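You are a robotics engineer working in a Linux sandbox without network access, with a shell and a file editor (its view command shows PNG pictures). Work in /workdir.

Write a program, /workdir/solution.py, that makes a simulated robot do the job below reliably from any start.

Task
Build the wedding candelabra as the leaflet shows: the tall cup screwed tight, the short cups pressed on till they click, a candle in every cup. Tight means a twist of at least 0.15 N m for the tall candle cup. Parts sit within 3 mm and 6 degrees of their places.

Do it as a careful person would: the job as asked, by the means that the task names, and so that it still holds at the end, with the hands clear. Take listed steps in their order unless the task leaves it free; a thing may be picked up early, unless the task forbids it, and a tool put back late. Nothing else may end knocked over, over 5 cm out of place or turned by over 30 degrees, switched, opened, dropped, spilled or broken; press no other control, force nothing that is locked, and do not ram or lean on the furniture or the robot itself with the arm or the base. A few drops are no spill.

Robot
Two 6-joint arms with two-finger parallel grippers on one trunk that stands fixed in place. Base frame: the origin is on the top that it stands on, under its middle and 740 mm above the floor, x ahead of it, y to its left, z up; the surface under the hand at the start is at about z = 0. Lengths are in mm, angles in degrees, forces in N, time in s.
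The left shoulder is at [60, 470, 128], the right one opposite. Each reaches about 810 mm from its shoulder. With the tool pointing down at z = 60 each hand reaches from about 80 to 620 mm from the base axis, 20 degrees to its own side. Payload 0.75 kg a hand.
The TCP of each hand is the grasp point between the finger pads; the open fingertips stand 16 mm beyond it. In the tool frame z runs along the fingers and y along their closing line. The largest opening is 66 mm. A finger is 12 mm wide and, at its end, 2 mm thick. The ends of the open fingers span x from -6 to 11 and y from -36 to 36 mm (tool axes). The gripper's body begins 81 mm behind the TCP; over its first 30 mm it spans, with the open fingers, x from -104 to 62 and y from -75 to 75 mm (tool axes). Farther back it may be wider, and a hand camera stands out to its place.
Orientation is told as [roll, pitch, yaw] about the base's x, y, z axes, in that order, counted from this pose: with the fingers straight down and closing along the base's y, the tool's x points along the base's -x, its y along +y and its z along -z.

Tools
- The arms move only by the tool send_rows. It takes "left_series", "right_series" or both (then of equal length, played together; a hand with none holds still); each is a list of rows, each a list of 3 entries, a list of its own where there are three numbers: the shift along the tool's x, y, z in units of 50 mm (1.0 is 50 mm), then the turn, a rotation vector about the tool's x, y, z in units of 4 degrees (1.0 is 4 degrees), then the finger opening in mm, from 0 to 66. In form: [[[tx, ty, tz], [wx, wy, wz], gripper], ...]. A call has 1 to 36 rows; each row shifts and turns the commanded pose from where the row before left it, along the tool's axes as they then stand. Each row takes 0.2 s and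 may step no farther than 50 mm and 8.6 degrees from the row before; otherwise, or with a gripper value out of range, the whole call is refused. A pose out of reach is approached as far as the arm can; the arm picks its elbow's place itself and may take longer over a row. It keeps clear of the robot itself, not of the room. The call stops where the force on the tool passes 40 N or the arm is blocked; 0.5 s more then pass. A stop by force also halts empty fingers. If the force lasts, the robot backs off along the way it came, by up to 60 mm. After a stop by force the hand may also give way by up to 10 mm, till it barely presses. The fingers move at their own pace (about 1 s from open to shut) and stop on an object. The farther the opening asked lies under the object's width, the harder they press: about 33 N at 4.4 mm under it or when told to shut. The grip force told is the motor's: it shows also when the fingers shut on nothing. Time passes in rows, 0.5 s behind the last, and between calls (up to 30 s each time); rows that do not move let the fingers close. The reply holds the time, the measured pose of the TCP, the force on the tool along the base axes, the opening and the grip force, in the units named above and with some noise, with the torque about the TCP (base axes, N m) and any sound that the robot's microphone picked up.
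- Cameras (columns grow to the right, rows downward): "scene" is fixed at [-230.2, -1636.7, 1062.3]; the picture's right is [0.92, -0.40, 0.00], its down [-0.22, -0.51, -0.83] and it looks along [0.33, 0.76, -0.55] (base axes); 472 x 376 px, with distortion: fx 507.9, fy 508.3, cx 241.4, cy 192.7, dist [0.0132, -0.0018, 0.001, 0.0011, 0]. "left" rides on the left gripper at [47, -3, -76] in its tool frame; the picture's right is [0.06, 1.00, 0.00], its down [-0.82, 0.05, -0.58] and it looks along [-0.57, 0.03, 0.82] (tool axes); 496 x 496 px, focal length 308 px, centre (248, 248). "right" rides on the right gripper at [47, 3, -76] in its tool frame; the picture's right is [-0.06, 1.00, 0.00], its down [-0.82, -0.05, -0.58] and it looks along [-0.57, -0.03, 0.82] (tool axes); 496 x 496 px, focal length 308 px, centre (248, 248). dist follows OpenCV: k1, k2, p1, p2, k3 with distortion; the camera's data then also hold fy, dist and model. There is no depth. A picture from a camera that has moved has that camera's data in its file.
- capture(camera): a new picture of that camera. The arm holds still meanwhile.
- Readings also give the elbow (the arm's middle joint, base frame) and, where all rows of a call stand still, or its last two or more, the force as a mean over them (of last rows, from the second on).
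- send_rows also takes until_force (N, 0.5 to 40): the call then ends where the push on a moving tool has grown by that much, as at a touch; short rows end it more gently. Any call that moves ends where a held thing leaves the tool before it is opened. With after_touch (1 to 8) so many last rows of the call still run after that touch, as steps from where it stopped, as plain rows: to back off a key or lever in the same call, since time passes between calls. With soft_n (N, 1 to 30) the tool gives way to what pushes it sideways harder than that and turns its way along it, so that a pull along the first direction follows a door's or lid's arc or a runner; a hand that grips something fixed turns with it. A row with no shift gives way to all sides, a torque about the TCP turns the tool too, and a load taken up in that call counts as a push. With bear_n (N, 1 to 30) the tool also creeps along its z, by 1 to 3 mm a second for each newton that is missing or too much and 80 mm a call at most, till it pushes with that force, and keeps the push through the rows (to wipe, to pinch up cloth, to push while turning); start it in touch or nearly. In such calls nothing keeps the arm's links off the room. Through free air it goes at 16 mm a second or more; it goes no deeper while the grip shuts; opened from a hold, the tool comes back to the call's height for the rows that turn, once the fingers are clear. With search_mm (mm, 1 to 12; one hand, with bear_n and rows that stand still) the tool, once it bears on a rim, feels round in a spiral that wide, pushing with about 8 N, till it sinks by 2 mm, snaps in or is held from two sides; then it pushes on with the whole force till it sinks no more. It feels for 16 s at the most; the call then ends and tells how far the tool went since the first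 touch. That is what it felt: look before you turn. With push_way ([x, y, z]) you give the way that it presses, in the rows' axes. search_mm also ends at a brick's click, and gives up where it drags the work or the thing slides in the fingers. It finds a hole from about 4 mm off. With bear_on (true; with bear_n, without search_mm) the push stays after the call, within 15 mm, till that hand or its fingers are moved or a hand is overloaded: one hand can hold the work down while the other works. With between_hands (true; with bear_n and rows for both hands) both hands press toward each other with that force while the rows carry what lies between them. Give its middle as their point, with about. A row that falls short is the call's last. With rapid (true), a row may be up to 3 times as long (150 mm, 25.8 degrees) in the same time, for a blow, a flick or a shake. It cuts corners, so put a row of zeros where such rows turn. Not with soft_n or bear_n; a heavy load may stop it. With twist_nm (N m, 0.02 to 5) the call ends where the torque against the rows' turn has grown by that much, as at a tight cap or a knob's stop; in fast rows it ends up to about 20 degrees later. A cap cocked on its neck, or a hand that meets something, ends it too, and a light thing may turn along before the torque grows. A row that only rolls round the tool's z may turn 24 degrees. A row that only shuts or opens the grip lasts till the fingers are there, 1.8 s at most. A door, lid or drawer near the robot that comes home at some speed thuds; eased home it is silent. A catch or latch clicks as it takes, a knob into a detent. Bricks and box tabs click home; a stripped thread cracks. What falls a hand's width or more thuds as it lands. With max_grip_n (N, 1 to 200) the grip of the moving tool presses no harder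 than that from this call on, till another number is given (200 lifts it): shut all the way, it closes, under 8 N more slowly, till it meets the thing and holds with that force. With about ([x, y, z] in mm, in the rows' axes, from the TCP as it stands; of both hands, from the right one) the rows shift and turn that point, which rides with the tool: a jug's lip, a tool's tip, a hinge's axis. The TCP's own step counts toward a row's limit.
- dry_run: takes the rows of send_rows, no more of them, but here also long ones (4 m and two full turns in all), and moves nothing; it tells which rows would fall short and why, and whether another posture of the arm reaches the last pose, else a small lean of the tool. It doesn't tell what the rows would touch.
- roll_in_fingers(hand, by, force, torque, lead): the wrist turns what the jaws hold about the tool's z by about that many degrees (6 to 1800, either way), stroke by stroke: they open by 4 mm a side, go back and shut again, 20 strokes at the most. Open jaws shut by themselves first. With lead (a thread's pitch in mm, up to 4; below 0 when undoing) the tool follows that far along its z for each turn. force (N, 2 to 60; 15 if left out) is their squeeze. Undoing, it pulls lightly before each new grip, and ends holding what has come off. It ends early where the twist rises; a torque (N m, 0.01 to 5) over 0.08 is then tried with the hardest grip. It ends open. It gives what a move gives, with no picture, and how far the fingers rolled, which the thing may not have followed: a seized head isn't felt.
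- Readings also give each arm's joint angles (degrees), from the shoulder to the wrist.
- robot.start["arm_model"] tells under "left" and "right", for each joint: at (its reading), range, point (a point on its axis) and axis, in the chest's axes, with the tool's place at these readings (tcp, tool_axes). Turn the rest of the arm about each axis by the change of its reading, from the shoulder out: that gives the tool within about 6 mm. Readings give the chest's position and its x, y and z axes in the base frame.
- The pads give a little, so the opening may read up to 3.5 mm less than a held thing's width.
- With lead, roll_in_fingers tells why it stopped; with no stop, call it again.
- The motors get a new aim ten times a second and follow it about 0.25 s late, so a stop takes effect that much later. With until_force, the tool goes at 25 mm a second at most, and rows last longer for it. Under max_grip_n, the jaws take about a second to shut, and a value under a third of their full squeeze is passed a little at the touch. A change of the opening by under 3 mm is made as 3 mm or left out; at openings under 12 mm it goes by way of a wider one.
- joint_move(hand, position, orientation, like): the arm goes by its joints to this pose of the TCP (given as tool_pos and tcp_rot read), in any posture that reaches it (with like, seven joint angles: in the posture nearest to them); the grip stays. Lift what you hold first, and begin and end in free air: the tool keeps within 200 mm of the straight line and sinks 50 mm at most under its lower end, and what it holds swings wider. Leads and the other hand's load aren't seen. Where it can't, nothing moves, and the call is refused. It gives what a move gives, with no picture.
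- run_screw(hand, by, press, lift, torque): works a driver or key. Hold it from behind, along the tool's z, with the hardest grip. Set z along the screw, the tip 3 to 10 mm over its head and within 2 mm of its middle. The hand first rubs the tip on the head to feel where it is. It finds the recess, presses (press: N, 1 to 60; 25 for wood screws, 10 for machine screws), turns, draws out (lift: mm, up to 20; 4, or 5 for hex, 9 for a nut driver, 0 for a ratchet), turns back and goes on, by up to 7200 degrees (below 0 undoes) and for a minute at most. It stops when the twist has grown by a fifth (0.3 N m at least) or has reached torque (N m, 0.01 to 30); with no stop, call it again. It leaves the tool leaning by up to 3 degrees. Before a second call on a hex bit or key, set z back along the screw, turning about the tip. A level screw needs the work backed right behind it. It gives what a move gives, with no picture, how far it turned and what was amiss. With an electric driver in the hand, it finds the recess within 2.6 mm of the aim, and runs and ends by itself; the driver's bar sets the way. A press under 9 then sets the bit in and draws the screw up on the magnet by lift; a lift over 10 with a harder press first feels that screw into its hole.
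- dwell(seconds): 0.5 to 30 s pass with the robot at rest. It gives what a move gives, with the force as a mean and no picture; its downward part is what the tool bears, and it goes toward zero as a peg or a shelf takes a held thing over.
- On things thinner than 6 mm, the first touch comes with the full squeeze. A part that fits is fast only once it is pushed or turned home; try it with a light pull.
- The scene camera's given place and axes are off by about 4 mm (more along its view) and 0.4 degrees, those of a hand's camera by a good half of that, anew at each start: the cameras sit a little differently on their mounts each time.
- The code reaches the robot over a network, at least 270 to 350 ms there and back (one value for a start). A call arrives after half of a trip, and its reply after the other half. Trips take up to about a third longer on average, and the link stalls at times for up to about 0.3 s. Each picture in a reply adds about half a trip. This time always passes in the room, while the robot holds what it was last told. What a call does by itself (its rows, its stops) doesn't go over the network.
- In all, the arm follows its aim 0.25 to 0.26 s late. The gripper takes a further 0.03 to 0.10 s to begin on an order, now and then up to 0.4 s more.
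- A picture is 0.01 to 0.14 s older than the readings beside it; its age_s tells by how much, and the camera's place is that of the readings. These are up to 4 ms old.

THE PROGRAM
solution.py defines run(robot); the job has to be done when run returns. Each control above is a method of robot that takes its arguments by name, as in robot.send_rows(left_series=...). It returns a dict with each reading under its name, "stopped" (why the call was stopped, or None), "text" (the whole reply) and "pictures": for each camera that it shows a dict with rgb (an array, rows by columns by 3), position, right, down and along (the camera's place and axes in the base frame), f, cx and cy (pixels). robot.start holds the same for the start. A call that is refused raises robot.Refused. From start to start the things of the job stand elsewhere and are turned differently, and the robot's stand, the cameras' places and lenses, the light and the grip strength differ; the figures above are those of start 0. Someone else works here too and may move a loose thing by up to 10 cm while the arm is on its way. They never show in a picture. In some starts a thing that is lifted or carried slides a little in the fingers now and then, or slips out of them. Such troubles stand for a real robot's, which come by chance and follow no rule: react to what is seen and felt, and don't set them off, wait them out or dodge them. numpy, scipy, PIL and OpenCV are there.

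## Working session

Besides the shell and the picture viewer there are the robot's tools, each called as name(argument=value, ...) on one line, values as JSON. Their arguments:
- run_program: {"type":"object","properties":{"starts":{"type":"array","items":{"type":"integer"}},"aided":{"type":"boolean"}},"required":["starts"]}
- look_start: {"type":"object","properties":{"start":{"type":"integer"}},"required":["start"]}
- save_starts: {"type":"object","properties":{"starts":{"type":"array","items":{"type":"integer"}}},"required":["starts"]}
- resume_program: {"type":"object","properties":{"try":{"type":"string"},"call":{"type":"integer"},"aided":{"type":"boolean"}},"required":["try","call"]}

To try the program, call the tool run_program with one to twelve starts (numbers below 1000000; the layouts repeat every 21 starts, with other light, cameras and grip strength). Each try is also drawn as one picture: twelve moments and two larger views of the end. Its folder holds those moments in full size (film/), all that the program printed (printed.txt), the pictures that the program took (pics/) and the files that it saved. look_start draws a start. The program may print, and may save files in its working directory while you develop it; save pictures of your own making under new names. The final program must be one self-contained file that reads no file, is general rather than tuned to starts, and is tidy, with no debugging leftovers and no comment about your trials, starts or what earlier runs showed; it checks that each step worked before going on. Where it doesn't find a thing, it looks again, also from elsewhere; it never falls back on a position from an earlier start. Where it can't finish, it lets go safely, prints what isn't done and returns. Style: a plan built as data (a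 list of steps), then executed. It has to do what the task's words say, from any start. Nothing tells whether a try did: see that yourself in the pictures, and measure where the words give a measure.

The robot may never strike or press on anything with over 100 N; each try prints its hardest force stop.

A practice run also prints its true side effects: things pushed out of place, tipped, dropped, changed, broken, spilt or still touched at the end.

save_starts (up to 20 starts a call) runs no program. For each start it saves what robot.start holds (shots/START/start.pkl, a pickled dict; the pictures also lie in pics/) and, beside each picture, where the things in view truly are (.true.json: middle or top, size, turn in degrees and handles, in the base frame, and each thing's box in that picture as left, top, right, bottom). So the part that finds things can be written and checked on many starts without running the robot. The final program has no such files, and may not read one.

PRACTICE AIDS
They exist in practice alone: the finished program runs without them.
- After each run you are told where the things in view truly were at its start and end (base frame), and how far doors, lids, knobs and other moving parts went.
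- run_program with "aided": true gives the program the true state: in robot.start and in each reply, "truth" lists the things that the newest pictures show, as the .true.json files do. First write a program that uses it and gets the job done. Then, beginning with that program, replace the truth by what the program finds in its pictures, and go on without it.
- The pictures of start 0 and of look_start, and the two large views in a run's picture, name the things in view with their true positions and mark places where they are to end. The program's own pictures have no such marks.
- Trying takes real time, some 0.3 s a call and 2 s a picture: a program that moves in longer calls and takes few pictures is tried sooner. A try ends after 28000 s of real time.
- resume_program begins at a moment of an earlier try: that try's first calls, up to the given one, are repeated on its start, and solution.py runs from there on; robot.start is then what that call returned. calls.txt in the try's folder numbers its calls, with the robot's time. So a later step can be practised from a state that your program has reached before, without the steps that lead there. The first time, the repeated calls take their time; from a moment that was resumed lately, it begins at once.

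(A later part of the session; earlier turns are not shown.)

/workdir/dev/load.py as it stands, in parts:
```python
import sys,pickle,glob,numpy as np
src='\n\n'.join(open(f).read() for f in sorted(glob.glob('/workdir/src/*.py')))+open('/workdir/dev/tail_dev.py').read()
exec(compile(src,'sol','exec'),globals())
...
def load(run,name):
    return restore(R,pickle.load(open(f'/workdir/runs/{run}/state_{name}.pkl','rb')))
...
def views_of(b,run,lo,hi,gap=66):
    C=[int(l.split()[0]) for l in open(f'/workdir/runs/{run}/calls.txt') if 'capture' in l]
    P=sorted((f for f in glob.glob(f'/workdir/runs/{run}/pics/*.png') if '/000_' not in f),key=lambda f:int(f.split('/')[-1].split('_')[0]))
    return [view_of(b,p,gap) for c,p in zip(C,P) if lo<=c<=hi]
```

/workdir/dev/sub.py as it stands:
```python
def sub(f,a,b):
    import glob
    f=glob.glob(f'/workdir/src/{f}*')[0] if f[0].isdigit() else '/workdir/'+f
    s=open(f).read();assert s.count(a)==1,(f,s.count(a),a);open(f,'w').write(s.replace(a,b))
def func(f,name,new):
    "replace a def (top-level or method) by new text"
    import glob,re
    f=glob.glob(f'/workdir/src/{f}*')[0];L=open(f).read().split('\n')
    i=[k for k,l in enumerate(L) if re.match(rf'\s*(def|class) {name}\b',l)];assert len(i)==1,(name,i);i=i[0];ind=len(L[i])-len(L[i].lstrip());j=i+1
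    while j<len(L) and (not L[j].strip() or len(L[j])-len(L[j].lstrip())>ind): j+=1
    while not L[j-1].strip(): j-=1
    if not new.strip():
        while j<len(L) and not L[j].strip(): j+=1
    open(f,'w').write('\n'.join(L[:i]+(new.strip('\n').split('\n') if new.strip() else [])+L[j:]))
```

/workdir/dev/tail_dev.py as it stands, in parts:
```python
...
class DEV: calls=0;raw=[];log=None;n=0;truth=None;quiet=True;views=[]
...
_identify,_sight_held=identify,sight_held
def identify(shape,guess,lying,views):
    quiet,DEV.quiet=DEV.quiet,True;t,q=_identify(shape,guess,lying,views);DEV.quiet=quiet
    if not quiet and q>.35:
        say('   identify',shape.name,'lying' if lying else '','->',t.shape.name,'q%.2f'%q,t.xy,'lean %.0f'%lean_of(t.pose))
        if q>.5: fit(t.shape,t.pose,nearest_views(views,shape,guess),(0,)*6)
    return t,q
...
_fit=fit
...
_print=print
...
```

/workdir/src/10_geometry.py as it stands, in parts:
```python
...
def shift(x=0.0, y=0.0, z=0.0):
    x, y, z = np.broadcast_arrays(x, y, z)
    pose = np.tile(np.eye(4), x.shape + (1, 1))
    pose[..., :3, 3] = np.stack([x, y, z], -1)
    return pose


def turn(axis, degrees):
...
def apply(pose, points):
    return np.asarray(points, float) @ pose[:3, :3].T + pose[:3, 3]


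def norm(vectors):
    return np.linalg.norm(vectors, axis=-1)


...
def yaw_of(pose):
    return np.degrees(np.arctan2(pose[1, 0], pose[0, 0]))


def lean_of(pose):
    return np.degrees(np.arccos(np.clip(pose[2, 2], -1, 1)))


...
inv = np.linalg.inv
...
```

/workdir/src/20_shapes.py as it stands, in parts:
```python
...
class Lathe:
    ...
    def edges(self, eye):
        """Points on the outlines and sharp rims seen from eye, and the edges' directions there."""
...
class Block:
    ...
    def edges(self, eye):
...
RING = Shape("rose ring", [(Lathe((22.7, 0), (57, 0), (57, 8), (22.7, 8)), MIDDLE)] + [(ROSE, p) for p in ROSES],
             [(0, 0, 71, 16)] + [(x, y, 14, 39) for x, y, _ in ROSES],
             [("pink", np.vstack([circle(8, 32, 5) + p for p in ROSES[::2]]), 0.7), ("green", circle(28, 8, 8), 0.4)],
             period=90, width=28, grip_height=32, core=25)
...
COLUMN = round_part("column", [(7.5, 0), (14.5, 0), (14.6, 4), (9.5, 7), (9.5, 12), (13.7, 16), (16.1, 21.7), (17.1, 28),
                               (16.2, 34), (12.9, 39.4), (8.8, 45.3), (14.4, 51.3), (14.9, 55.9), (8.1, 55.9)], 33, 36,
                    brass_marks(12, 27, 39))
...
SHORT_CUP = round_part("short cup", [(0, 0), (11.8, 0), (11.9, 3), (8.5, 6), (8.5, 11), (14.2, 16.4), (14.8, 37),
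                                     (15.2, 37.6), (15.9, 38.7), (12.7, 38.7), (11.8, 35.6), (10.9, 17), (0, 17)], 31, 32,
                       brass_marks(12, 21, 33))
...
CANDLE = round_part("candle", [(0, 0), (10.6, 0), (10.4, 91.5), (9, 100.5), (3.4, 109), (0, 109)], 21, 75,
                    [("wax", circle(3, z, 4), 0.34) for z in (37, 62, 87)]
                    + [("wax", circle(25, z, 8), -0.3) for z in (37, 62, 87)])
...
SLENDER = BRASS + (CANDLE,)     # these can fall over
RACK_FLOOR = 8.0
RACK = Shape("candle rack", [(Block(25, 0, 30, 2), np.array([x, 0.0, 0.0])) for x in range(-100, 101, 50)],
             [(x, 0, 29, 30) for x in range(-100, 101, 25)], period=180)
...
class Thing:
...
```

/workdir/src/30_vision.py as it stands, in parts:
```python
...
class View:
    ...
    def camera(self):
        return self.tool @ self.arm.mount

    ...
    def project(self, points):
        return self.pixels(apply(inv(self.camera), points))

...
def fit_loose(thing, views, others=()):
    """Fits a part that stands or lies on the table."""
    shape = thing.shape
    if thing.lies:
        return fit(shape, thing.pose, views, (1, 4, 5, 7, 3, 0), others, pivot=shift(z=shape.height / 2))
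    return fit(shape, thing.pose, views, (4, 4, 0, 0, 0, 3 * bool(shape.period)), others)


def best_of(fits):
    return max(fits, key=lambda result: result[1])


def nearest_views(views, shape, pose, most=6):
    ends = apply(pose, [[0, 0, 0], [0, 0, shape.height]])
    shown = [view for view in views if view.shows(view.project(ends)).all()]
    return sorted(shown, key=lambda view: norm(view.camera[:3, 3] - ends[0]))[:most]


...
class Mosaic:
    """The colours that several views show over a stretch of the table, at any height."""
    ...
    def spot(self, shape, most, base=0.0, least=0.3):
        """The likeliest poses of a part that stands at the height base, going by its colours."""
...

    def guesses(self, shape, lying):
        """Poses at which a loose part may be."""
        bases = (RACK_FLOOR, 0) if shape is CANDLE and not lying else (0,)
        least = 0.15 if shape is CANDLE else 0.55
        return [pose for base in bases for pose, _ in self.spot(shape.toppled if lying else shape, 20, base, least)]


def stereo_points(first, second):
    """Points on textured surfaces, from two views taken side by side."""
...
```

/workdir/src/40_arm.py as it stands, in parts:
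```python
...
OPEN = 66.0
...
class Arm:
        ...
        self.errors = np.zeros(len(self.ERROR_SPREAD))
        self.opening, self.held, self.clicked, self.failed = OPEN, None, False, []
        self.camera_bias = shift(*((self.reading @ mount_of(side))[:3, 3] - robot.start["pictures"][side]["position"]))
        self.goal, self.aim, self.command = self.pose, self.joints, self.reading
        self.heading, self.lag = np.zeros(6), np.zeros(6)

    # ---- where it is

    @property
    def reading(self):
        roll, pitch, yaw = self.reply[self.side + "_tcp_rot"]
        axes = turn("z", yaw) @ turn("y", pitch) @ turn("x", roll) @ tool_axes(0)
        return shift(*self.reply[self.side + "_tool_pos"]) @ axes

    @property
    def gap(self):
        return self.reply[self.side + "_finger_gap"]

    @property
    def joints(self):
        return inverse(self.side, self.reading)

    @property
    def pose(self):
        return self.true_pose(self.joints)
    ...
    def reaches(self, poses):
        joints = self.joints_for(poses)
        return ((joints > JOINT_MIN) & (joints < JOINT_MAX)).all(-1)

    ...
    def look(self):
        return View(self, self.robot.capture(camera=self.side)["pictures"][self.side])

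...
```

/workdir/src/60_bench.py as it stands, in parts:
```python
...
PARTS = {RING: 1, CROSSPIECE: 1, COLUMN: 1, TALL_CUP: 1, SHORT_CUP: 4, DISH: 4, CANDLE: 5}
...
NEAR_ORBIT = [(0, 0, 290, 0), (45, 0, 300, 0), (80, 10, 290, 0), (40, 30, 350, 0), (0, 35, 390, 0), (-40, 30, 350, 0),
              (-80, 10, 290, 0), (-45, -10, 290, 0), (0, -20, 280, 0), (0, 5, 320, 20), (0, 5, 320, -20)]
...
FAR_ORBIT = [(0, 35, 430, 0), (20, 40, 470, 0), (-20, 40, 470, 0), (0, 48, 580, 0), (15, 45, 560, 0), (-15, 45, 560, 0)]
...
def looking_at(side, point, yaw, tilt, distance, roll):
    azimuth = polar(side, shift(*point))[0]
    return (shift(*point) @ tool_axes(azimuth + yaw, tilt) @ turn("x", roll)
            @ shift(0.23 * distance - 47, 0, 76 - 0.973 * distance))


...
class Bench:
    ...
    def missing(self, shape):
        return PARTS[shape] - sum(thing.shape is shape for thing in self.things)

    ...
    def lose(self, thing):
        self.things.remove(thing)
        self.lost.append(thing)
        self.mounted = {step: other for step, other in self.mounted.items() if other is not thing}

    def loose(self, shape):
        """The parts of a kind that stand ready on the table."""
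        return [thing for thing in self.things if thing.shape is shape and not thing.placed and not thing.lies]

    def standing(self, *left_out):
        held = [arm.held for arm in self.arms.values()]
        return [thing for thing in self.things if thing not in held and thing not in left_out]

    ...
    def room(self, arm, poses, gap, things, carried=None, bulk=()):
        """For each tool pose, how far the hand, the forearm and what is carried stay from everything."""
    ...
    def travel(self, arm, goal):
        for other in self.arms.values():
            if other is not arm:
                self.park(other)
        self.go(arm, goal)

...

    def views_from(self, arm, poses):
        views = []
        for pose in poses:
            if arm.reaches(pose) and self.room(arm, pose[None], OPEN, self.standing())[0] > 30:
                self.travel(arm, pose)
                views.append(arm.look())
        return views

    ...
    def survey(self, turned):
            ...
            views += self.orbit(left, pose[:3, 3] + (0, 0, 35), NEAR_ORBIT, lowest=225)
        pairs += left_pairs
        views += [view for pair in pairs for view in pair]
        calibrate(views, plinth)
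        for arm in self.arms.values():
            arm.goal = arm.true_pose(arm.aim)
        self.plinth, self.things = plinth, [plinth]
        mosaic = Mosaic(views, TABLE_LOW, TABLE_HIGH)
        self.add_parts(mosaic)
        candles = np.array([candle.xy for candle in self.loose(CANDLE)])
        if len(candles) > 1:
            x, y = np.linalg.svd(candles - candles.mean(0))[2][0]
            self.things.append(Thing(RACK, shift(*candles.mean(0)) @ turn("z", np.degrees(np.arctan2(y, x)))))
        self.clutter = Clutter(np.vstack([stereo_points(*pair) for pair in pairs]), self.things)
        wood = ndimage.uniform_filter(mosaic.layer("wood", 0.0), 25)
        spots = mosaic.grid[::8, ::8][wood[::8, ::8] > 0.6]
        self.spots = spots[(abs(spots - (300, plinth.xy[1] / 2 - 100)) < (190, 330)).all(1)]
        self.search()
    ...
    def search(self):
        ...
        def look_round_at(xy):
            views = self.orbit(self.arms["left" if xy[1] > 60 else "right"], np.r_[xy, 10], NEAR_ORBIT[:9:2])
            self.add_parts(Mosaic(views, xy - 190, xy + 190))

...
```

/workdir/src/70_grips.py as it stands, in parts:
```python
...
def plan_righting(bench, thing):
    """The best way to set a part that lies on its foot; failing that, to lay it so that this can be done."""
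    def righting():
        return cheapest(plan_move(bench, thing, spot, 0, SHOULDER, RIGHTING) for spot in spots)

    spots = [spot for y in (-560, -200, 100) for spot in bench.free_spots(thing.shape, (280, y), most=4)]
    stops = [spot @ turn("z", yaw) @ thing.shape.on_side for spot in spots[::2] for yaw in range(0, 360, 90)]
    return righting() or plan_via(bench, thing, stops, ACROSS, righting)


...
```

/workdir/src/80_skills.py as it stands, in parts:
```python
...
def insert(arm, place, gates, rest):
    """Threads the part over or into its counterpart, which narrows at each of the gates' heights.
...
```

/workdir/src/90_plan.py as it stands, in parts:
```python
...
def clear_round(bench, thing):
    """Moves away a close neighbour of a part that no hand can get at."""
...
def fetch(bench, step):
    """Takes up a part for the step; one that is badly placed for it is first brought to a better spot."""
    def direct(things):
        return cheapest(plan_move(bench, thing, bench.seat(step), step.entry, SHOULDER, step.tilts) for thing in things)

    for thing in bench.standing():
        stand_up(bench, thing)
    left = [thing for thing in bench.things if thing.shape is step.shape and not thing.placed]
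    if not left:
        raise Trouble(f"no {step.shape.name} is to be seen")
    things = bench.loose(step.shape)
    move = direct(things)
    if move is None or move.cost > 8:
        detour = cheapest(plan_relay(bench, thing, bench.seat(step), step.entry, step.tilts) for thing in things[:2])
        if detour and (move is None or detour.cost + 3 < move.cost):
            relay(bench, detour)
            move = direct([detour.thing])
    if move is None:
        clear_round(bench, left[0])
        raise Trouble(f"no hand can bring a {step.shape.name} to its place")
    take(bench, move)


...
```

```bash
cd /workdir && grep -a -A1 "identify short cup lying -> short cup q0.55" runs/030_start28/log.txt | head -2 | cut -c1-150;  grep -a "look" runs/030_start28/log.txt | grep -a -o "('candle cup', \[2[23][0-9].0, -[12][0-9][0-9].0, [0-9.]*\], [-0-9.]*, [0-9]*)" | uniq -c | head; grep -a "^STEP\|FORCED\|^!!\|identify.*q0.[6-9]\|>> take\|SLID\|>> let_go" runs/030_start28/log.txt | sed -n '/far short cup: forced/,$p' | cut -c1-170 | uniq | head -50; echo; grep -a "^STEP\|FORCED\|^!!\|identify.*q0.[6-9]\|>> take\|SLID\|>> let_go" runs/030_start25/log.txt | sed -n '/right candle: forced/,$p' | cut -c1-170 | uniq | head -24
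```

```text
   identify short cup lying -> short cup q0.55 [ 231.0 -200.8] lean 91
   fit17 short cup q0.52 d [ 0.0  0.0  0.0 -0.0  0.0  0.0] at [ 220.7 -217.2   14.9] lean 91.1 yaw -122.9
      4 ('candle cup', [227.0, -272.0, 20.0], 74.0, 0)
     15 ('candle cup', [226.0, -200.0, 20.0], 92.0, 57)
!! far short cup: forced drop
   identify short cup lying -> short cup q0.92 [134.3 -94.0] lean 89
   identify short cup lying -> short cup q0.91 [ 167.8 -192.5] lean 89
>> take short cup right [134.9 -74.6  13.9] [ 78.6 374.9  17.8   9.7  -8.9  -0.1] -> [ 64.2 513.2  19.0 -64.2  -8.0  -0.0] cost 3.9
#918 held short cup moved [-1.8 -0.2 -1.3 -0.1  6.0  0.9] SLID q 0.59 0.92
>> let_go short cup at [311.4  -8.0  15.5] off [-1.5 -0.2 -0.2]
>> take short cup right [311.4  -8.0  15.5] [ 64.8 510.8  21.9 -64.8  45.0  -0.0] -> [ 55.8 333.2  33.5   4.2 -45.0   0.0] cost 3.1
>> let_go short cup at [ 244.0 -200.0    0.0] off [-2.1  0.6  0.3]
>> take short cup right [ 388.0 -560.0    0.0] [-15.4 343.6  32.6  -4.6  10.0  -0.0] -> [ 20.3 410.7 148.6  -4.4  10.0  -0.0] cost 1.6
!! far short cup: the right arm finds no clear way
>> take short cup right [ 244.0 -200.0    0.0] [ 55.8 330.2  32.6   4.2  10.0  -0.0] -> [ 20.3 410.5 148.6  -4.4  10.0  -0.0] cost 1.7
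>> let_go short cup at [ 442.7 -327.9  117.1] off [0.7 0.1 1.0]
STEP 9 left short cup clock 1866.6
>> take short cup right [ 388.0 -560.0    0.0] [-15.2 343.5  32.0  15.2   0.0   0.0] -> [ 37.5 385.3 148.0  -1.6  -0.0  -0.0] cost 1.8
>> let_go short cup at [ 364.1 -237.2  117.5] off [0.8 0.4 1.0]
STEP 10 right short cup clock 1945.8
>> take short cup right [ 606.2 -687.5   -0.0] [-21.7 591.4  32.6   1.7  10.0  -0.0] -> [ 12.1 300.9 148.6  -6.2  10.0  -0.0] cost 1.8
!! right short cup: the short cup is not where it was
   identify short cup lying -> short cup q0.85 [ 166.8 -193.4] lean 88
>> take short cup left [ 172.7 -211.8   13.3] [-81.0 658.2  20.7   8.5  43.2  -0.1] -> [-73.4 498.8  33.5  73.4 -45.0  -0.0] cost 2.4
>> let_go short cup at [196.0  -8.0   0.0] off [2.9 1.9 1.1]
>> take short cup right [196.0  -8.0   0.0] [ 73.6 485.0  32.6  -3.6  10.0  -0.0] -> [ 12.1 301.1 148.6  -6.1  10.0   0.0] cost 1.6
>> let_go short cup at [ 351.7 -406.6  117.1] off [ 1.2 -0.1  1.0]
STEP 11 near short cup clock 2214.8
>> take short cup right [ 460.0 -440.0    0.0] [  4.0 404.0  32.0 -34.0   0.0   0.0] -> [ 35.9 265.3 148.0   0.1   0.0  -0.0] cost 2.0
>> let_go short cup at [ 273.3 -316.2  117.4] off [0.7 0.1 1.0]
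STEP 12 far candle clock 2294.2
>> take candle right [ 471.9 -186.0    8.0] [ 34.7 503.3  84.3  25.3  22.0  -0.0] -> [ 20.3 410.3 209.0  -4.3  22.0   0.0] cost 0.6
>> let_go candle at [ 442.5 -327.7  133.8] off [2.8 0.2 0.1]
STEP 13 left candle clock 2356.7
>> take candle right [ 463.3 -136.7    8.0] [ 39.7 526.3  84.3  20.3  22.0  -0.0] -> [ 37.5 384.9 209.0  -1.5  22.0  -0.0] cost 0.4
FORCED DROP candle
!! left candle: forced drop
   identify candle  -> candle q0.75 [446.4  31.5] lean 0
   identify candle  -> candle q0.81 [458.8 -15.9] lean 0
   identify candle  -> candle q0.73 [443.8  25.1] lean 0
>> take candle right [454.4 -87.5   8.0] [ 44.2 552.4  84.7   5.8  30.0  -0.0] -> [ 37.5 385.9 209.4  -1.6  30.0  -0.0] cost 0.1
>> let_go candle at [ 363.4 -237.6  133.7] off [2.5 1.8 0.3]
STEP 14 middle candle clock 2474.5
>> take candle right [445.7 -38.2   8.0] [ 48.3 582.1  84.3  11.7  22.0  -0.0] -> [ 26.5 335.8 218.0  -0.5  22.0  -0.0] cost 0.7
>> let_go candle at [ 356.9 -322.2  143.2] off [2.3 1.3 0.2]
STEP 15 right candle clock 2542.4
>> take candle right [458.8 -15.9   0.0] [ 48.9 606.2  76.8  51.1  30.0   0.0] -> [ 12.2 301.5 209.4  -6.3  30.0   0.0] cost 4.1
!! right candle: the candle is not where it was
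   identify candle  -> candle q0.68 [ 652.0 -484.5] lean 0
>> take candle right [437.0  10.9   8.0] [ 51.9 614.1  84.8  -1.9  30.0  -0.0] -> [ 12.2 301.3 209.4  -6.1  30.0   0.0] cost 0.0
>> let_go candle at [ 350.8 -406.6  133.9] off [ 3.8 -0.9 -0.5]
STEP 16 near candle clock 2720.9
!! near candle: no hand can bring a candle to its place
!! Giving up: the near candle cannot be put in its place. Not done: near candle.

!! right candle: forced drop
   identify candle lying -> candle q0.63 [440.1 -48.5] lean 88
   identify candle lying -> candle q0.66 [425.9 -17.6] lean 88
>> take candle left [431.1 257.9   0.0] [-29.6 430.5  76.3  19.6  22.0  -0.0] -> [-79.6 489.3  76.3  -0.4  22.0  -0.0] cost 1.3
!! right candle: the hand meets something on its way down
>> take candle left [431.6 258.0   0.0] [-29.4 430.4  75.9  39.4  15.0  -0.0] -> [-79.6 489.4  75.9  -0.4  15.0   0.0] cost 2.0
>> let_go candle at [148.0  -8.0   0.0] off [-0.4 -1.3  0.2]
>> take candle right [148.0  -8.0   0.0] [ 79.2 473.3  76.8   0.8  30.0  -0.0] -> [ 41.4 394.6 209.4  -1.9  30.0  -0.0] cost 0.0
>> let_go candle at [ 352.9 -212.0  133.6] off [ 1.8  1.1 -0.4]
STEP 16 near candle clock 2697.4
!! near candle: no hand can bring a candle to its place
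!! Giving up: the near candle cannot be put in its place. Not done: near candle.
```

View /workdir/runs/030_start25/film.png

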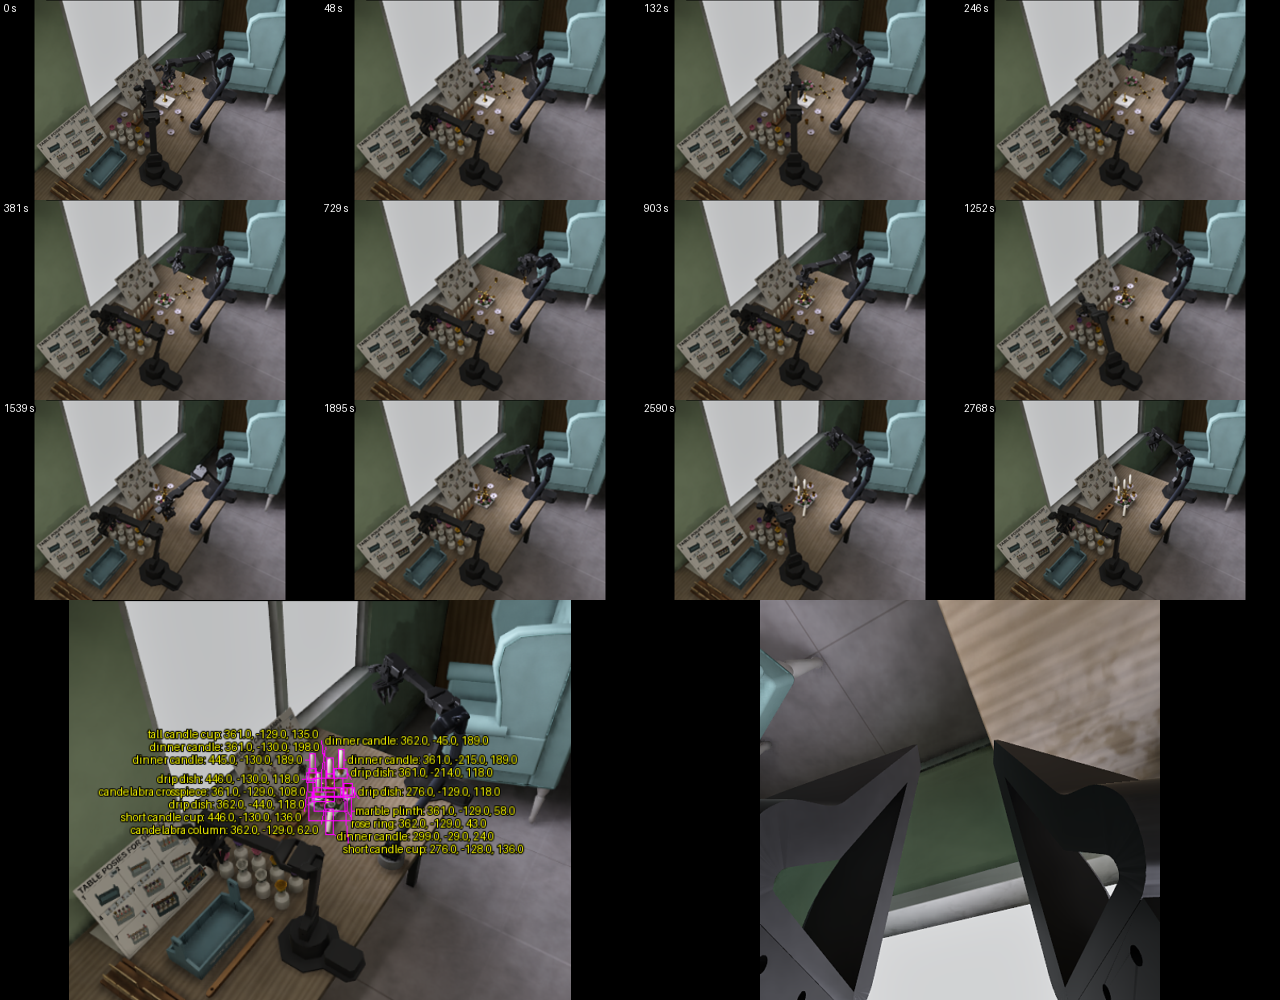

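```bash
cd /workdir && grep -a -n "FORCED\|no clear way" runs/030_start28/log.txt | head; sed -n '/>> take short cup right \[ 388.0 -560.0    0.0\] \[-15.4/,/no clear way/p' runs/030_start28/log.txt | cut -c1-170 | tail -8; grep -a -A400 "crosspiece: forced drop" runs/030_start28/log.txt | grep -a " look" | cut -c1-120 | head -10;  grep -a -A400 "right candle: forced drop" runs/030_start25/log.txt | grep -a " look" | cut -c1-150 | head -12; grep -a "== state" runs/030_start2[58]/log.txt | cut -c15- | tr '\n' ';'
```

```text
102:FORCED DROP column
310:FORCED DROP short cup
605:FORCED DROP tall cup
983:FORCED DROP short cup
1081:!! far short cup: the right arm finds no clear way
1578:FORCED DROP candle
>> take short cup right [ 388.0 -560.0    0.0] [-15.4 343.6  32.6  -4.6  10.0  -0.0] -> [ 20.3 410.7 148.6  -4.4  10.0  -0.0] cost 1.6
!! far short cup: the right arm finds no clear way
#365 look ('ble plinth', [354.0, -316.0, 58.0], -93.0, 0) ('bra column', [355.0, -316.0, 62.0], 61.0, 180) ('rose ring',
#367 look ('ble plinth', [354.0, -316.0, 58.0], -93.0, 0) ('bra column', [355.0, -316.0, 62.0], 61.0, 180) ('rose ring',
#369 look ('candle cup', [226.0, -200.0, 20.0], 92.0, 57) ('drip dish', [256.0, -170.0, 7.0], -9.0, 0) ('drip dish', [10
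#371 look ('candle cup', [226.0, -200.0, 20.0], 92.0, 57) ('drip dish', [256.0, -170.0, 7.0], -9.0, 0) ('ble plinth', [3
#373 look ('candle cup', [226.0, -200.0, 20.0], 92.0, 57) ('drip dish', [103.0, -201.0, 7.0], -68.0, 0) ('drip dish', [2
#375 look ('drip dish', [256.0, -170.0, 7.0], -9.0, 0) ('candle cup', [226.0, -200.0, 20.0], 92.0, 57) ('drip dish', [25
#378 look ('crosspiece', [279.0, -538.0, 18.0], -64.0, 0) ('candle cup', [154.0, -349.0, 20.0], -20.0, 0) ('candle cup',
#380 look ('crosspiece', [279.0, -538.0, 18.0], -64.0, 0) ('candle cup', [154.0, -349.0, 20.0], -20.0, 0) ('candle cup',
#382 look ('crosspiece', [279.0, -538.0, 18.0], -64.0, 0) ('candle cup', [521.0, -651.0, 30.0], -31.0, 0) ('candle cup',
#384 look ('crosspiece', [279.0, -538.0, 18.0], -64.0, 0) ('candle cup', [521.0, -651.0, 30.0], -31.0, 0) ('candle cup',
#1499 look ('drip dish', [361.0, -214.0, 118.0], 144.0, 0) ('ner candle', [361.0, -130.0, 198.0], -128.0, 0) ('ble plinth', [361.0, -129.0, 58.0], -90
#1501 look ('drip dish', [275.0, -129.0, 118.0], -20.0, 0) ('candle cup', [276.0, -128.0, 136.0], 22.0, 0) ('ner candle', [361.0, -130.0, 198.0], -128
#1503 look ('drip dish', [361.0, -214.0, 118.0], 144.0, 0) ('drip dish', [275.0, -129.0, 118.0], -20.0, 0) ('candle cup', [276.0, -128.0, 136.0], 22.0
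#1505 look ('drip dish', [275.0, -129.0, 118.0], -20.0, 0) ('candle cup', [276.0, -128.0, 136.0], 22.0, 0) ('ner candle', [299.0, -29.0, 24.0], -117.0
#1509 look ('ner candle', [439.0, 256.0, 55.0], -120.0, 0) ('drip dish', [362.0, -44.0, 118.0], -1.0, 0) ('candle cup', [362.0, -44.0, 136.0], 25.0, 0
#1525 look ('drip dish', [361.0, -214.0, 118.0], 144.0, 0) ('ner candle', [361.0, -130.0, 198.0], -128.0, 0) ('ble plinth', [361.0, -129.0, 58.0], -90
#1527 look ('drip dish', [275.0, -129.0, 118.0], -20.0, 0) ('candle cup', [276.0, -128.0, 136.0], 22.0, 0) ('ner candle', [361.0, -130.0, 198.0], -128
#1529 look ('drip dish', [361.0, -214.0, 118.0], 144.0, 0) ('drip dish', [275.0, -129.0, 118.0], -20.0, 0) ('candle cup', [276.0, -128.0, 136.0], 22.0
#1533 look ('ner candle', [439.0, 256.0, 55.0], -120.0, 0) ('drip dish', [362.0, -44.0, 118.0], -1.0, 0) ('candle cup', [362.0, -44.0, 136.0], 25.0, 0
#1568 look ('ner candle', [153.0, -7.0, 55.0], 150.0, 0) ('ner candle', [299.0, -29.0, 24.0], -117.0, 75) ('drip dish', [275.0, -129.0, 118.0], -20.0,
#1607 look ('drip dish', [361.0, -214.0, 118.0], 144.0, 0) ('ner candle', [361.0, -215.0, 189.0], 110.0, 0) ('ner candle', [361.0, -130.0, 198.0], -12
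#1611 look ('drip dish', [276.0, -129.0, 118.0], -20.0, 0) ('candle cup', [276.0, -128.0, 136.0], 22.0, 0) ('drip dish', [361.0, -214.0, 118.0], 144.0
25/log.txt:== state survey at call 111;25/log.txt:== state 0 at call 195;25/log.txt:== state 1 at call 357;25/log.txt:== state 2 at call 436;25/log.txt:== state 3 at call 570;25/log.txt:== state 4 at call 617;25/log.txt:== state 5 at call 658;25/log.txt:== state 6 at call 709;25/log.txt:== state 7 at call 749;25/log.txt:== state 8 at call 888;25/log.txt:== state 9 at call 948;25/log.txt:== state 10 at call 1177;25/log.txt:== state 11 at call 1237;25/log.txt:== state 12 at call 1286;25/log.txt:== state 13 at call 1381;25/log.txt:== state 14 at call 1438;25/log.txt:== state 15 at call 1607;28/log.txt:== state survey at call 99;28/log.txt:== state 0 at call 171;28/log.txt:== state 1 at call 317;28/log.txt:== state 2 at call 566;28/log.txt:== state 3 at call 690;28/log.txt:== state 4 at call 738;28/log.txt:== state 5 at call 787;28/log.txt:== state 6 at call 827;28/log.txt:== state 7 at call 872;28/log.txt:== state 8 at call 1028;28/log.txt:== state 9 at call 1086;28/log.txt:== state 10 at call 1246;28/log.txt:== state 11 at call 1305;28/log.txt:== state 12 at call 1351;28/log.txt:== state 13 at call 1427;28/log.txt:== state 14 at call 1472;28/log.txt:== state 15 at call 1573;
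```

```bash
cd /workdir && cat > /tmp/t.py <<'E'
import sys,time;sys.path.insert(0,'/workdir/dev')
from load import *
from load import _print,_fit
def draw(shape,p,V):
    ims=[]
    for v in V[:4]:
        im=cv2.resize(v.image,None,fx=2,fy=2,interpolation=cv2.INTER_CUBIC);P,_=shape.edges(apply(inv(p),v.camera[:3,3]));u=v.project(apply(p,P))
        for (x,y) in (u+.5)*2-.5:
            if 0<=x<990 and 0<=y<990: im[int(y+.5),int(x+.5)]=(0,255,255)
        u=u.clip(0,495);h=int(np.clip(np.ptp(u,axis=0).max()*.6+15,50,248));x,y=np.int32(np.clip((u.min(0)+u.max(0))/2,h,496-h))*2
        ims.append(cv2.resize(im[y-2*h:y+2*h,x-2*h:x+2*h],(330,330),interpolation=cv2.INTER_AREA))
    return np.hstack(ims+[ims[0]*0]*(4-len(ims)))
rows=[]
for run,st,lo,hi,shape,xy in (('030_start28','1',369,376,SHORT_CUP,(226,-200)),('030_start25','14',1505,1565,CANDLE,(299,-29)),('030_start28','0',190,260,COLUMN,(282,-723))):
    b=load(run,st);V=views_of(b,run,lo,hi,0);_print(len(V));xy=np.array(xy,float)
    m=Mosaic(V,xy-90,xy+90)
    for g,s in m.spot(shape.toppled,2,0,.1):
        v=nearest_views(V,shape,g)
        for spread in ((1,4,5,7,3,0),(4,4,5,7,9,0)):
          t=time.time();F=lambda p:_fit(shape,p,v,spread,pivot=shift(z=shape.height/2))
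          p,q=best_of(F(g@turn('z',a)@shape.on_side) for a in range(0,360,30));qs=[q]
          for k in range(2): p,q=F(p);qs.append(q)
          _print(shape.name,g[:2,3],'%.0f %.2f'%(yaw_of(g),s),' '.join('%.2f'%q for q in qs),apply(p,(0,0,shape.height/2)),'%.1f'%lean_of(p),'%.1fs'%(time.time()-t))
        if len(rows)<5: rows.append(draw(shape,p,v))
cv2.imwrite('/tmp/a.png',np.vstack(rows)[...,::-1])
E
python3 /tmp/t.py
```

```text
4
short cup [ 229.0 -203.0] 92 0.98 0.55 0.58 0.58 [ 232.0 -201.0   12.1] 90.8 0.7s
short cup [ 229.0 -203.0] 92 0.98 0.62 0.63 0.60 [ 229.6 -202.4   21.6] 81.1 0.7s
7
candle [275.0   1.0] 128 0.35 0.46 0.47 0.49 [277.8   3.1  13.6] 98.4 0.6s
candle [275.0   1.0] 128 0.35 0.45 0.49 0.50 [278.2   1.4  14.7] 100.7 0.6s
candle [263.0  58.0] 96 0.20 0.17 0.15 0.16 [263.5  67.7  10.7] 89.6 0.5s
candle [263.0  58.0] 96 0.20 0.19 0.17 0.16 [277.2  57.2  15.7] 95.9 0.5s
10
column [ 279.0 -726.0] 124 0.97 0.82 0.81 0.80 [ 282.3 -723.1   14.9] 92.3 0.9s
column [ 279.0 -726.0] 124 0.97 0.81 0.81 0.80 [ 282.3 -723.1   14.8] 92.3 1.0s
```

View /tmp/a.png

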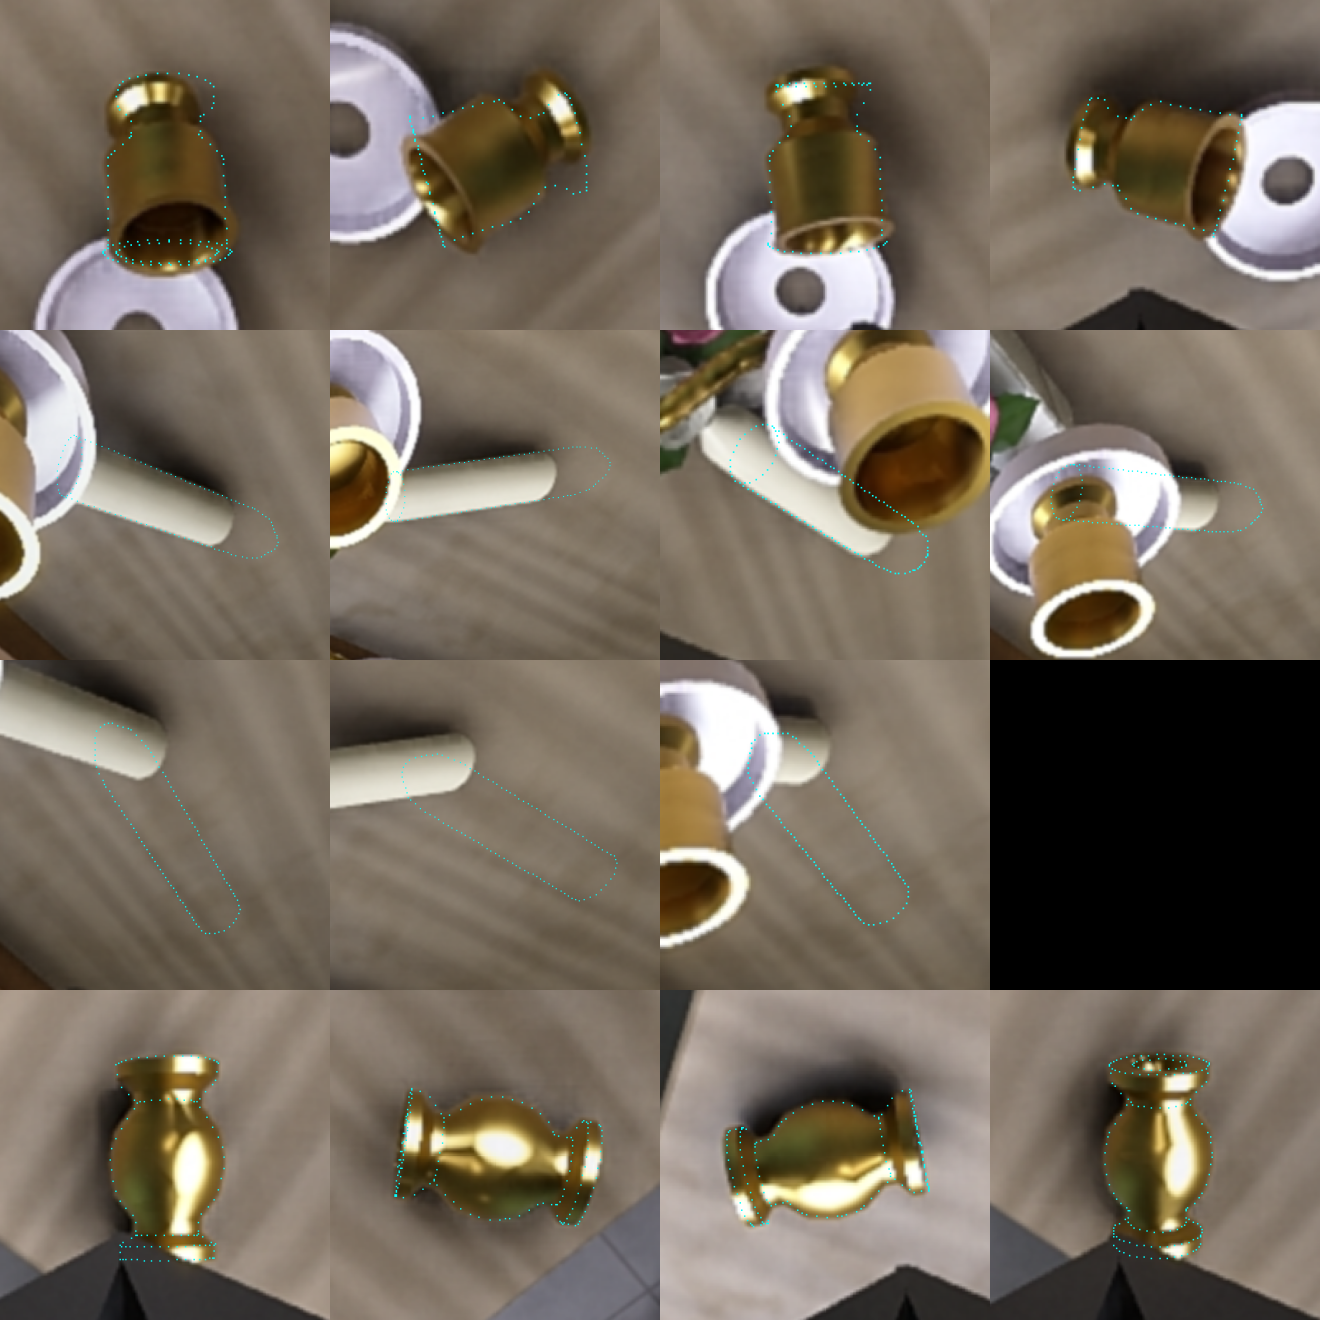

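```bash
cd /workdir && python3 - <<'E'
import sys;sys.path.insert(0,'/workdir/dev')
from sub import *
sub('20','''    @property
    def on_side(self):
        """Its pose when it lies along x, with its middle over the origin."""
        return shift(z=self.width / 2) @ turn("y", 90) @ shift(z=-self.height / 2)

    @property
    def toppled(self):
        """The shape by which it is spotted when it lies so."""
''','''    def on_side(self, prop=0.0):
        """Its pose when it lies along x with its middle over the origin, its top end higher by prop."""
        lean = np.degrees(np.arccos(prop / self.height))
        return shift(z=(self.width + abs(prop)) / 2) @ turn("y", lean) @ shift(z=-self.height / 2)

    @property
    def toppled(self):
        """The shape by which it is spotted when it lies along x."""
''')
sub('70','thing.shape.on_side for','thing.shape.on_side() for')
sub('30','(1, 4, 5, 7, 3, 0)','(2, 4, 5, 7, 5, 0)')
func('30','identify','''
def identify(shape, guess, lying, views, others):
    """The part of this shape, or of one of its colour, that best fits the views near a pose; and how well it does.

    A part that lies has more ways to fit by chance, and so counts for less.
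    """
    views, found = nearest_views(views, shape, guess), []
    for kind in BRASS if shape in BRASS else [shape]:
        yaws, slides = ((0, 180), (-20, 0, 20)) if kind is CANDLE else (range(0, 360, 30), (0,))
        fallen = (guess @ turn("z", yaw) @ shift(slide) @ kind.on_side(prop)
                  for yaw, slide, prop in product(yaws, slides, (0, 20, -20)))
        pose, quality = best_of(fit_loose(Thing(kind, start), views) for start in (fallen if lying else [guess]))
        if lying:
            pose, quality = fit_loose(Thing(kind, pose), views, others)
        found.append((Thing(kind, pose), quality - 0.1 * lying))
    return best_of(found)
''')
func('30','guesses','''
    def guesses(self, shape, lying):
        """Poses at which a loose part may stand, or lie."""
        bases = (RACK_FLOOR, 0) if shape is CANDLE and not lying else (0,)
        least = 0.15 if shape is CANDLE else 0.55
        spotted = [self.spot(shape.toppled, 8, 0, least) if lying else self.spot(shape, 20, base, least) for base in bases]
        return [pose for some in spotted for pose, _ in some]
''')
func('60','add_parts','''
    def add_parts(self, mosaic, fallen=True):
        """Adds the missing parts that the views show; returns those that leave doubt, the likeliest first."""
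        def is_free(xy, radius, in_rack):
            taken = np.vstack([thing.bulk for thing in self.standing()
                               if not (in_rack if thing.shape is RACK else thing.pose[2, 3] > 80)])
            return (norm(taken[:, :2] - xy) - taken[:, 2]).min() > radius

        doubtful = []
        for shape in filter(self.missing, PARTS):
            found = [identify(shape, guess, lying, mosaic.views, self.standing())
                     for lying in {False, fallen and shape in SLENDER} for guess in mosaic.guesses(shape, lying)
                     if is_free(guess[:2, 3], -5, guess[2, 3] > 0)]
            for thing, quality in sorted(found, key=lambda result: -result[1]):
                if thing.shape is shape and self.missing(shape) and is_free(thing.xy, -5, thing.pose[2, 3] > 4):
                    if quality > (0.45 if shape is RING else 0.6):
                        self.things.append(thing)
                    elif quality > 0.35:
                        doubtful.append((thing, quality))
        return [thing for thing, _ in sorted(doubtful, key=lambda result: -result[1])]
''')
E
grep -n "bulk\b" src/20*.py | head; python3 - <<'E'
import sys;sys.path.insert(0,'/workdir/dev')
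from load import *
from load import _print
import glob
# closest true pairs in all surveyed layouts
for d in sorted(glob.glob('/workdir/runs/029_start*'))+sorted(glob.glob('/workdir/runs/030_start*')):
    b=load(d.split('/')[-1],'survey');m=[]
    for t in b.things[1:]:
        if t.shape is RACK: continue
        B=np.vstack([o.bulk for o in b.things if o is not t and o.shape is not RACK]);m.append(((norm(B[:,:2]-t.xy)-B[:,2]).min().round(),t.shape.name))
    _print(d[-8:],sorted(m)[:2])
E
```

```text
75:    bulk: list              # (x, y, radius, top): upright cylinders that enclose the part
84:        return max(top for *_, top in self.bulk)
103:                          for x, y, radius, _ in self.bulk for r in np.arange(radius, 0, -15)])
193:    def bulk(self):
195:        x, y, radius, top = np.transpose(self.shape.bulk)
_start10 [(np.float64(28.0), 'short cup'), (np.float64(39.0), 'candle')]
_start11 [(np.float64(39.0), 'candle'), (np.float64(39.0), 'candle')]
_start12 [(np.float64(39.0), 'candle'), (np.float64(39.0), 'candle')]
_start14 [(np.float64(32.0), 'short cup'), (np.float64(38.0), 'candle')]
_start16 [(np.float64(34.0), 'short cup'), (np.float64(39.0), 'candle')]
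_start17 [(np.float64(38.0), 'candle'), (np.float64(39.0), 'candle')]
_start18 [(np.float64(26.0), 'tall cup'), (np.float64(39.0), 'candle')]
_start21 [(np.float64(36.0), 'drip dish'), (np.float64(36.0), 'short cup')]
_start22 [(np.float64(26.0), 'short cup'), (np.float64(39.0), 'candle')]
_start23 [(np.float64(39.0), 'candle'), (np.float64(39.0), 'candle')]
_start24 [(np.float64(39.0), 'candle'), (np.float64(39.0), 'candle')]
9_start8 [(np.float64(37.0), 'short cup'), (np.float64(39.0), 'candle')]
_start25 [(np.float64(36.0), 'short cup'), (np.float64(39.0), 'candle')]
_start26 [(np.float64(23.0), 'short cup'), (np.float64(27.0), 'short cup')]
_start27 [(np.float64(39.0), 'candle'), (np.float64(39.0), 'candle')]
_start28 [(np.float64(27.0), 'short cup'), (np.float64(39.0), 'candle')]
```

```bash
cd /workdir && python3 - <<'E'
import sys;sys.path.insert(0,'/workdir/dev')
from sub import *
func('60','add_parts','''
    def is_vacant(self, shape, xy, in_rack):
        """Whether no known thing is in the way of a part at this place. Only slim bulk is true to its thing."""
        taken = np.vstack([thing.bulk for thing in self.standing()
                           if thing.pose[2, 3] < 80 and not (in_rack and thing.shape is RACK)])
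        return (norm(taken[:, :2] - xy) - taken[:, 2] > np.where(taken[:, 2] < 28, 0.37 * shape.width, -5)).all()

    def add_parts(self, mosaic, fallen=True):
        """Adds the missing parts that the views show; returns those that leave doubt, the likeliest first."""
        doubtful = []
        for shape in filter(self.missing, PARTS):
            found = [identify(shape, guess, lying, mosaic.views, self.standing())
                     for lying in {False, fallen and shape in SLENDER} for guess in mosaic.guesses(shape, lying)
                     if self.is_vacant(shape, guess[:2, 3], guess[2, 3] > 0)]
            for thing, quality in sorted(found, key=lambda result: -result[1]):
                in_rack = thing.pose[2, 3] > 0 and not thing.lies
                if thing.shape is shape and self.missing(shape) and self.is_vacant(shape, thing.xy, in_rack):
                    if quality > (0.45 if shape is RING else 0.6):
                        self.things.append(thing)
                    elif quality > 0.35:
                        doubtful.append((thing, quality))
        return [thing for thing, _ in sorted(doubtful, key=lambda result: -result[1])]
''')
sub('60','self.add_parts(mosaic)\n','self.add_parts(mosaic, fallen=False)\n')
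sub('60','''                in_rack = thing.pose[2, 3] > 0 and not thing.lies
''','''                in_rack = thing.pose[2, 3] > RACK_FLOOR / 2 and not thing.lies
''')
sub('90','''        clear_round(bench, left[0])
''','''        clear_round(bench, left[0])
        bench.lose(left[0])
''')
sub('dev/tail_dev.py','''def identify(shape,guess,lying,views):
    quiet,DEV.quiet=DEV.quiet,True;t,q=_identify(shape,guess,lying,views)''','''def identify(shape,guess,lying,views,others):
    quiet,DEV.quiet=DEV.quiet,True;t,q=_identify(shape,guess,lying,views,others)''')
E
cat > /tmp/t.py <<'E'
import sys,time;sys.path.insert(0,'/workdir/dev')
from load import *
from load import _print,_fit
import load as L
L.say=_print;DEV.quiet=True
for run,st,lo,hi,shape,xy,old in (('030_start28','1',369,376,SHORT_CUP,(226,-200),(227,-272)),('030_start25','14',1505,1565,CANDLE,(299,-29),(428,97)),('030_start28','0',190,260,COLUMN,(282,-723),(175,-707)),('030_start28','12',1360,1372,CANDLE,(463,-136),(463,-136))):
    b=load(run,st);V=views_of(b,run,lo,hi,0);xy=np.array(xy,float);_print(run,shape.name,len(V))
    t=min(b.loose(shape),key=lambda t:norm(t.xy-old));b.lose(t);n=len(b.things);t0=time.time()
    D=b.add_parts(Mosaic(V,xy-190,xy+190))
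    for t in b.things[n:]: _print('  added',t.xy,lean_of(t.pose),t.pose[2,3])
    _print('  doubt',[(t.xy,round(lean_of(t.pose))) for t in D],'%.0fs'%(time.time()-t0))
E
python3 /tmp/t.py; grep -a -A300 "left candle: forced drop" runs/030_start28/log.txt | grep -a " look" | cut -c1-150 | head -8
```

```text
030_start28 short cup 4
  doubt [] 0s
030_start25 candle 7
  added [292.3 -27.2] 74.80075170031608 8.219923731059719
  doubt [] 3s
030_start28 column 10
  added [ 282.2 -723.2] 88.16790044928923 14.182512870934923
  doubt [] 7s
030_start28 candle 0
  doubt [] 0s
#1378 look ('drip dish', [349.0, -402.0, 118.0], -12.0, 0) ('candle cup', [349.0, -402.0, 136.0], -115.0, 0) ('candle cup', [270.0, -312.0, 136.0], -1
#1380 look ('candle cup', [270.0, -312.0, 136.0], -14.0, 0) ('drip dish', [270.0, -311.0, 118.0], 138.0, 0) ('ble plinth', [354.0, -317.0, 58.0], -94.
#1382 look ('drip dish', [360.0, -232.0, 118.0], 76.0, 0) ('rose ring', [355.0, -317.0, 43.0], -94.0, 0) ('bra column', [355.0, -317.0, 62.0], 59.0, 1
#1385 look ('ner candle', [449.0, -83.0, 63.0], -81.0, 0) ('ner candle', [440.0, -34.0, 63.0], -81.0, 0) ('ner candle', [524.0, -137.0, 10.0], 1.0, 91
#1427 look ('drip dish', [360.0, -232.0, 118.0], 76.0, 0) ('ner candle', [360.0, -232.0, 189.0], -96.0, 0) ('rose ring', [355.0, -317.0, 43.0], -94.0,
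#1430 look ('ner candle', [440.0, -34.0, 63.0], -81.0, 0) ('ner candle', [432.0, 15.0, 63.0], -81.0, 0) ('ner candle', [524.0, -137.0, 10.0], 1.0, 91)
#1472 look ('rose ring', [355.0, -317.0, 43.0], -94.0, 0) ('bra column', [355.0, -317.0, 62.0], 59.0, 180) ('crosspiece', [355.0, -317.0, 108.0], -4.0
#1475 look ('ner candle', [432.0, 15.0, 63.0], -81.0, 0) ('ner candle', [524.0, -137.0, 10.0], 1.0, 91) ('drip dish', [360.0, -232.0, 118.0], 76.0, 0)
```

```bash
cd /workdir && python3 - <<'E'
import sys;sys.path.insert(0,'/workdir/dev')
from sub import *
func('60','views_from','''
    def views_from(self, arm, poses, most=None):
        views = []
        for pose in poses:
            if len(views) != most and arm.reaches(pose) and self.room(arm, pose[None], OPEN, self.standing())[0] > 30:
                self.travel(arm, pose)
                views.append(arm.look())
        return views
''')
func('60','orbit','''
    def orbit(self, arm, point, views, lowest=200, most=None):
        poses = [looking_at(arm.side, point, *view) for view in views]
        return self.views_from(arm, [pose for pose in poses if pose[2, 3] > lowest], most)
''')
sub('60','''            views = self.orbit(self.arms["left" if xy[1] > 60 else "right"], np.r_[xy, 10], NEAR_ORBIT[:9:2])
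''','''            arm = self.arms["left" if xy[1] > 30 else "right"]
            views = self.orbit(arm, np.r_[xy, 10], NEAR_ORBIT[:9:2] + NEAR_ORBIT[1:9:2] + FAR_ORBIT, most=5)
''')
E
cat > /tmp/t.py <<'E'
import sys,time;sys.path.insert(0,'/workdir/dev')
from load import *
from load import _print,_fit
b=load('030_start28','1');V=views_of(b,'030_start28',369,376,0)
_print([(t.shape.name,t.xy) for t in b.things if norm(t.xy-(226,-200))<130])
xy=np.array([226.,-200]);m=Mosaic(V,xy-190,xy+190)
_print([(g[:2,3],b.is_vacant(SHORT_CUP,g[:2,3],False)) for l in (0,1) for g in m.guesses(SHORT_CUP,l)])
g=m.guesses(SHORT_CUP,1)[0];t,q=identify(SHORT_CUP,g,True,V,b.standing());_print(t.shape.name,t.xy,lean_of(t.pose),q)
E
python3 /tmp/t.py
```

```text
[('short cup', array([ 230.5, -275.6])), ('short cup', array([ 349.3, -216.1])), ('drip dish', array([ 258.5, -174.9])), ('drip dish', array([ 106.2, -204.2]))]
[(array([ 231.0, -201.0]), np.False_), (array([ 156.0, -354.0]), np.False_), (array([ 360.0, -321.0]), np.False_), (array([ 357.0, -216.0]), np.False_), (array([ 231.0, -201.0]), np.False_), (array([ 366.0, -324.0]), np.False_), (array([ 156.0, -357.0]), np.False_), (array([ 354.0, -216.0]), np.False_), (array([405.0, -27.0]), np.True_)]
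short cup [ 230.2 -203.2] 56.695703461474615 0.8289827255278311
```

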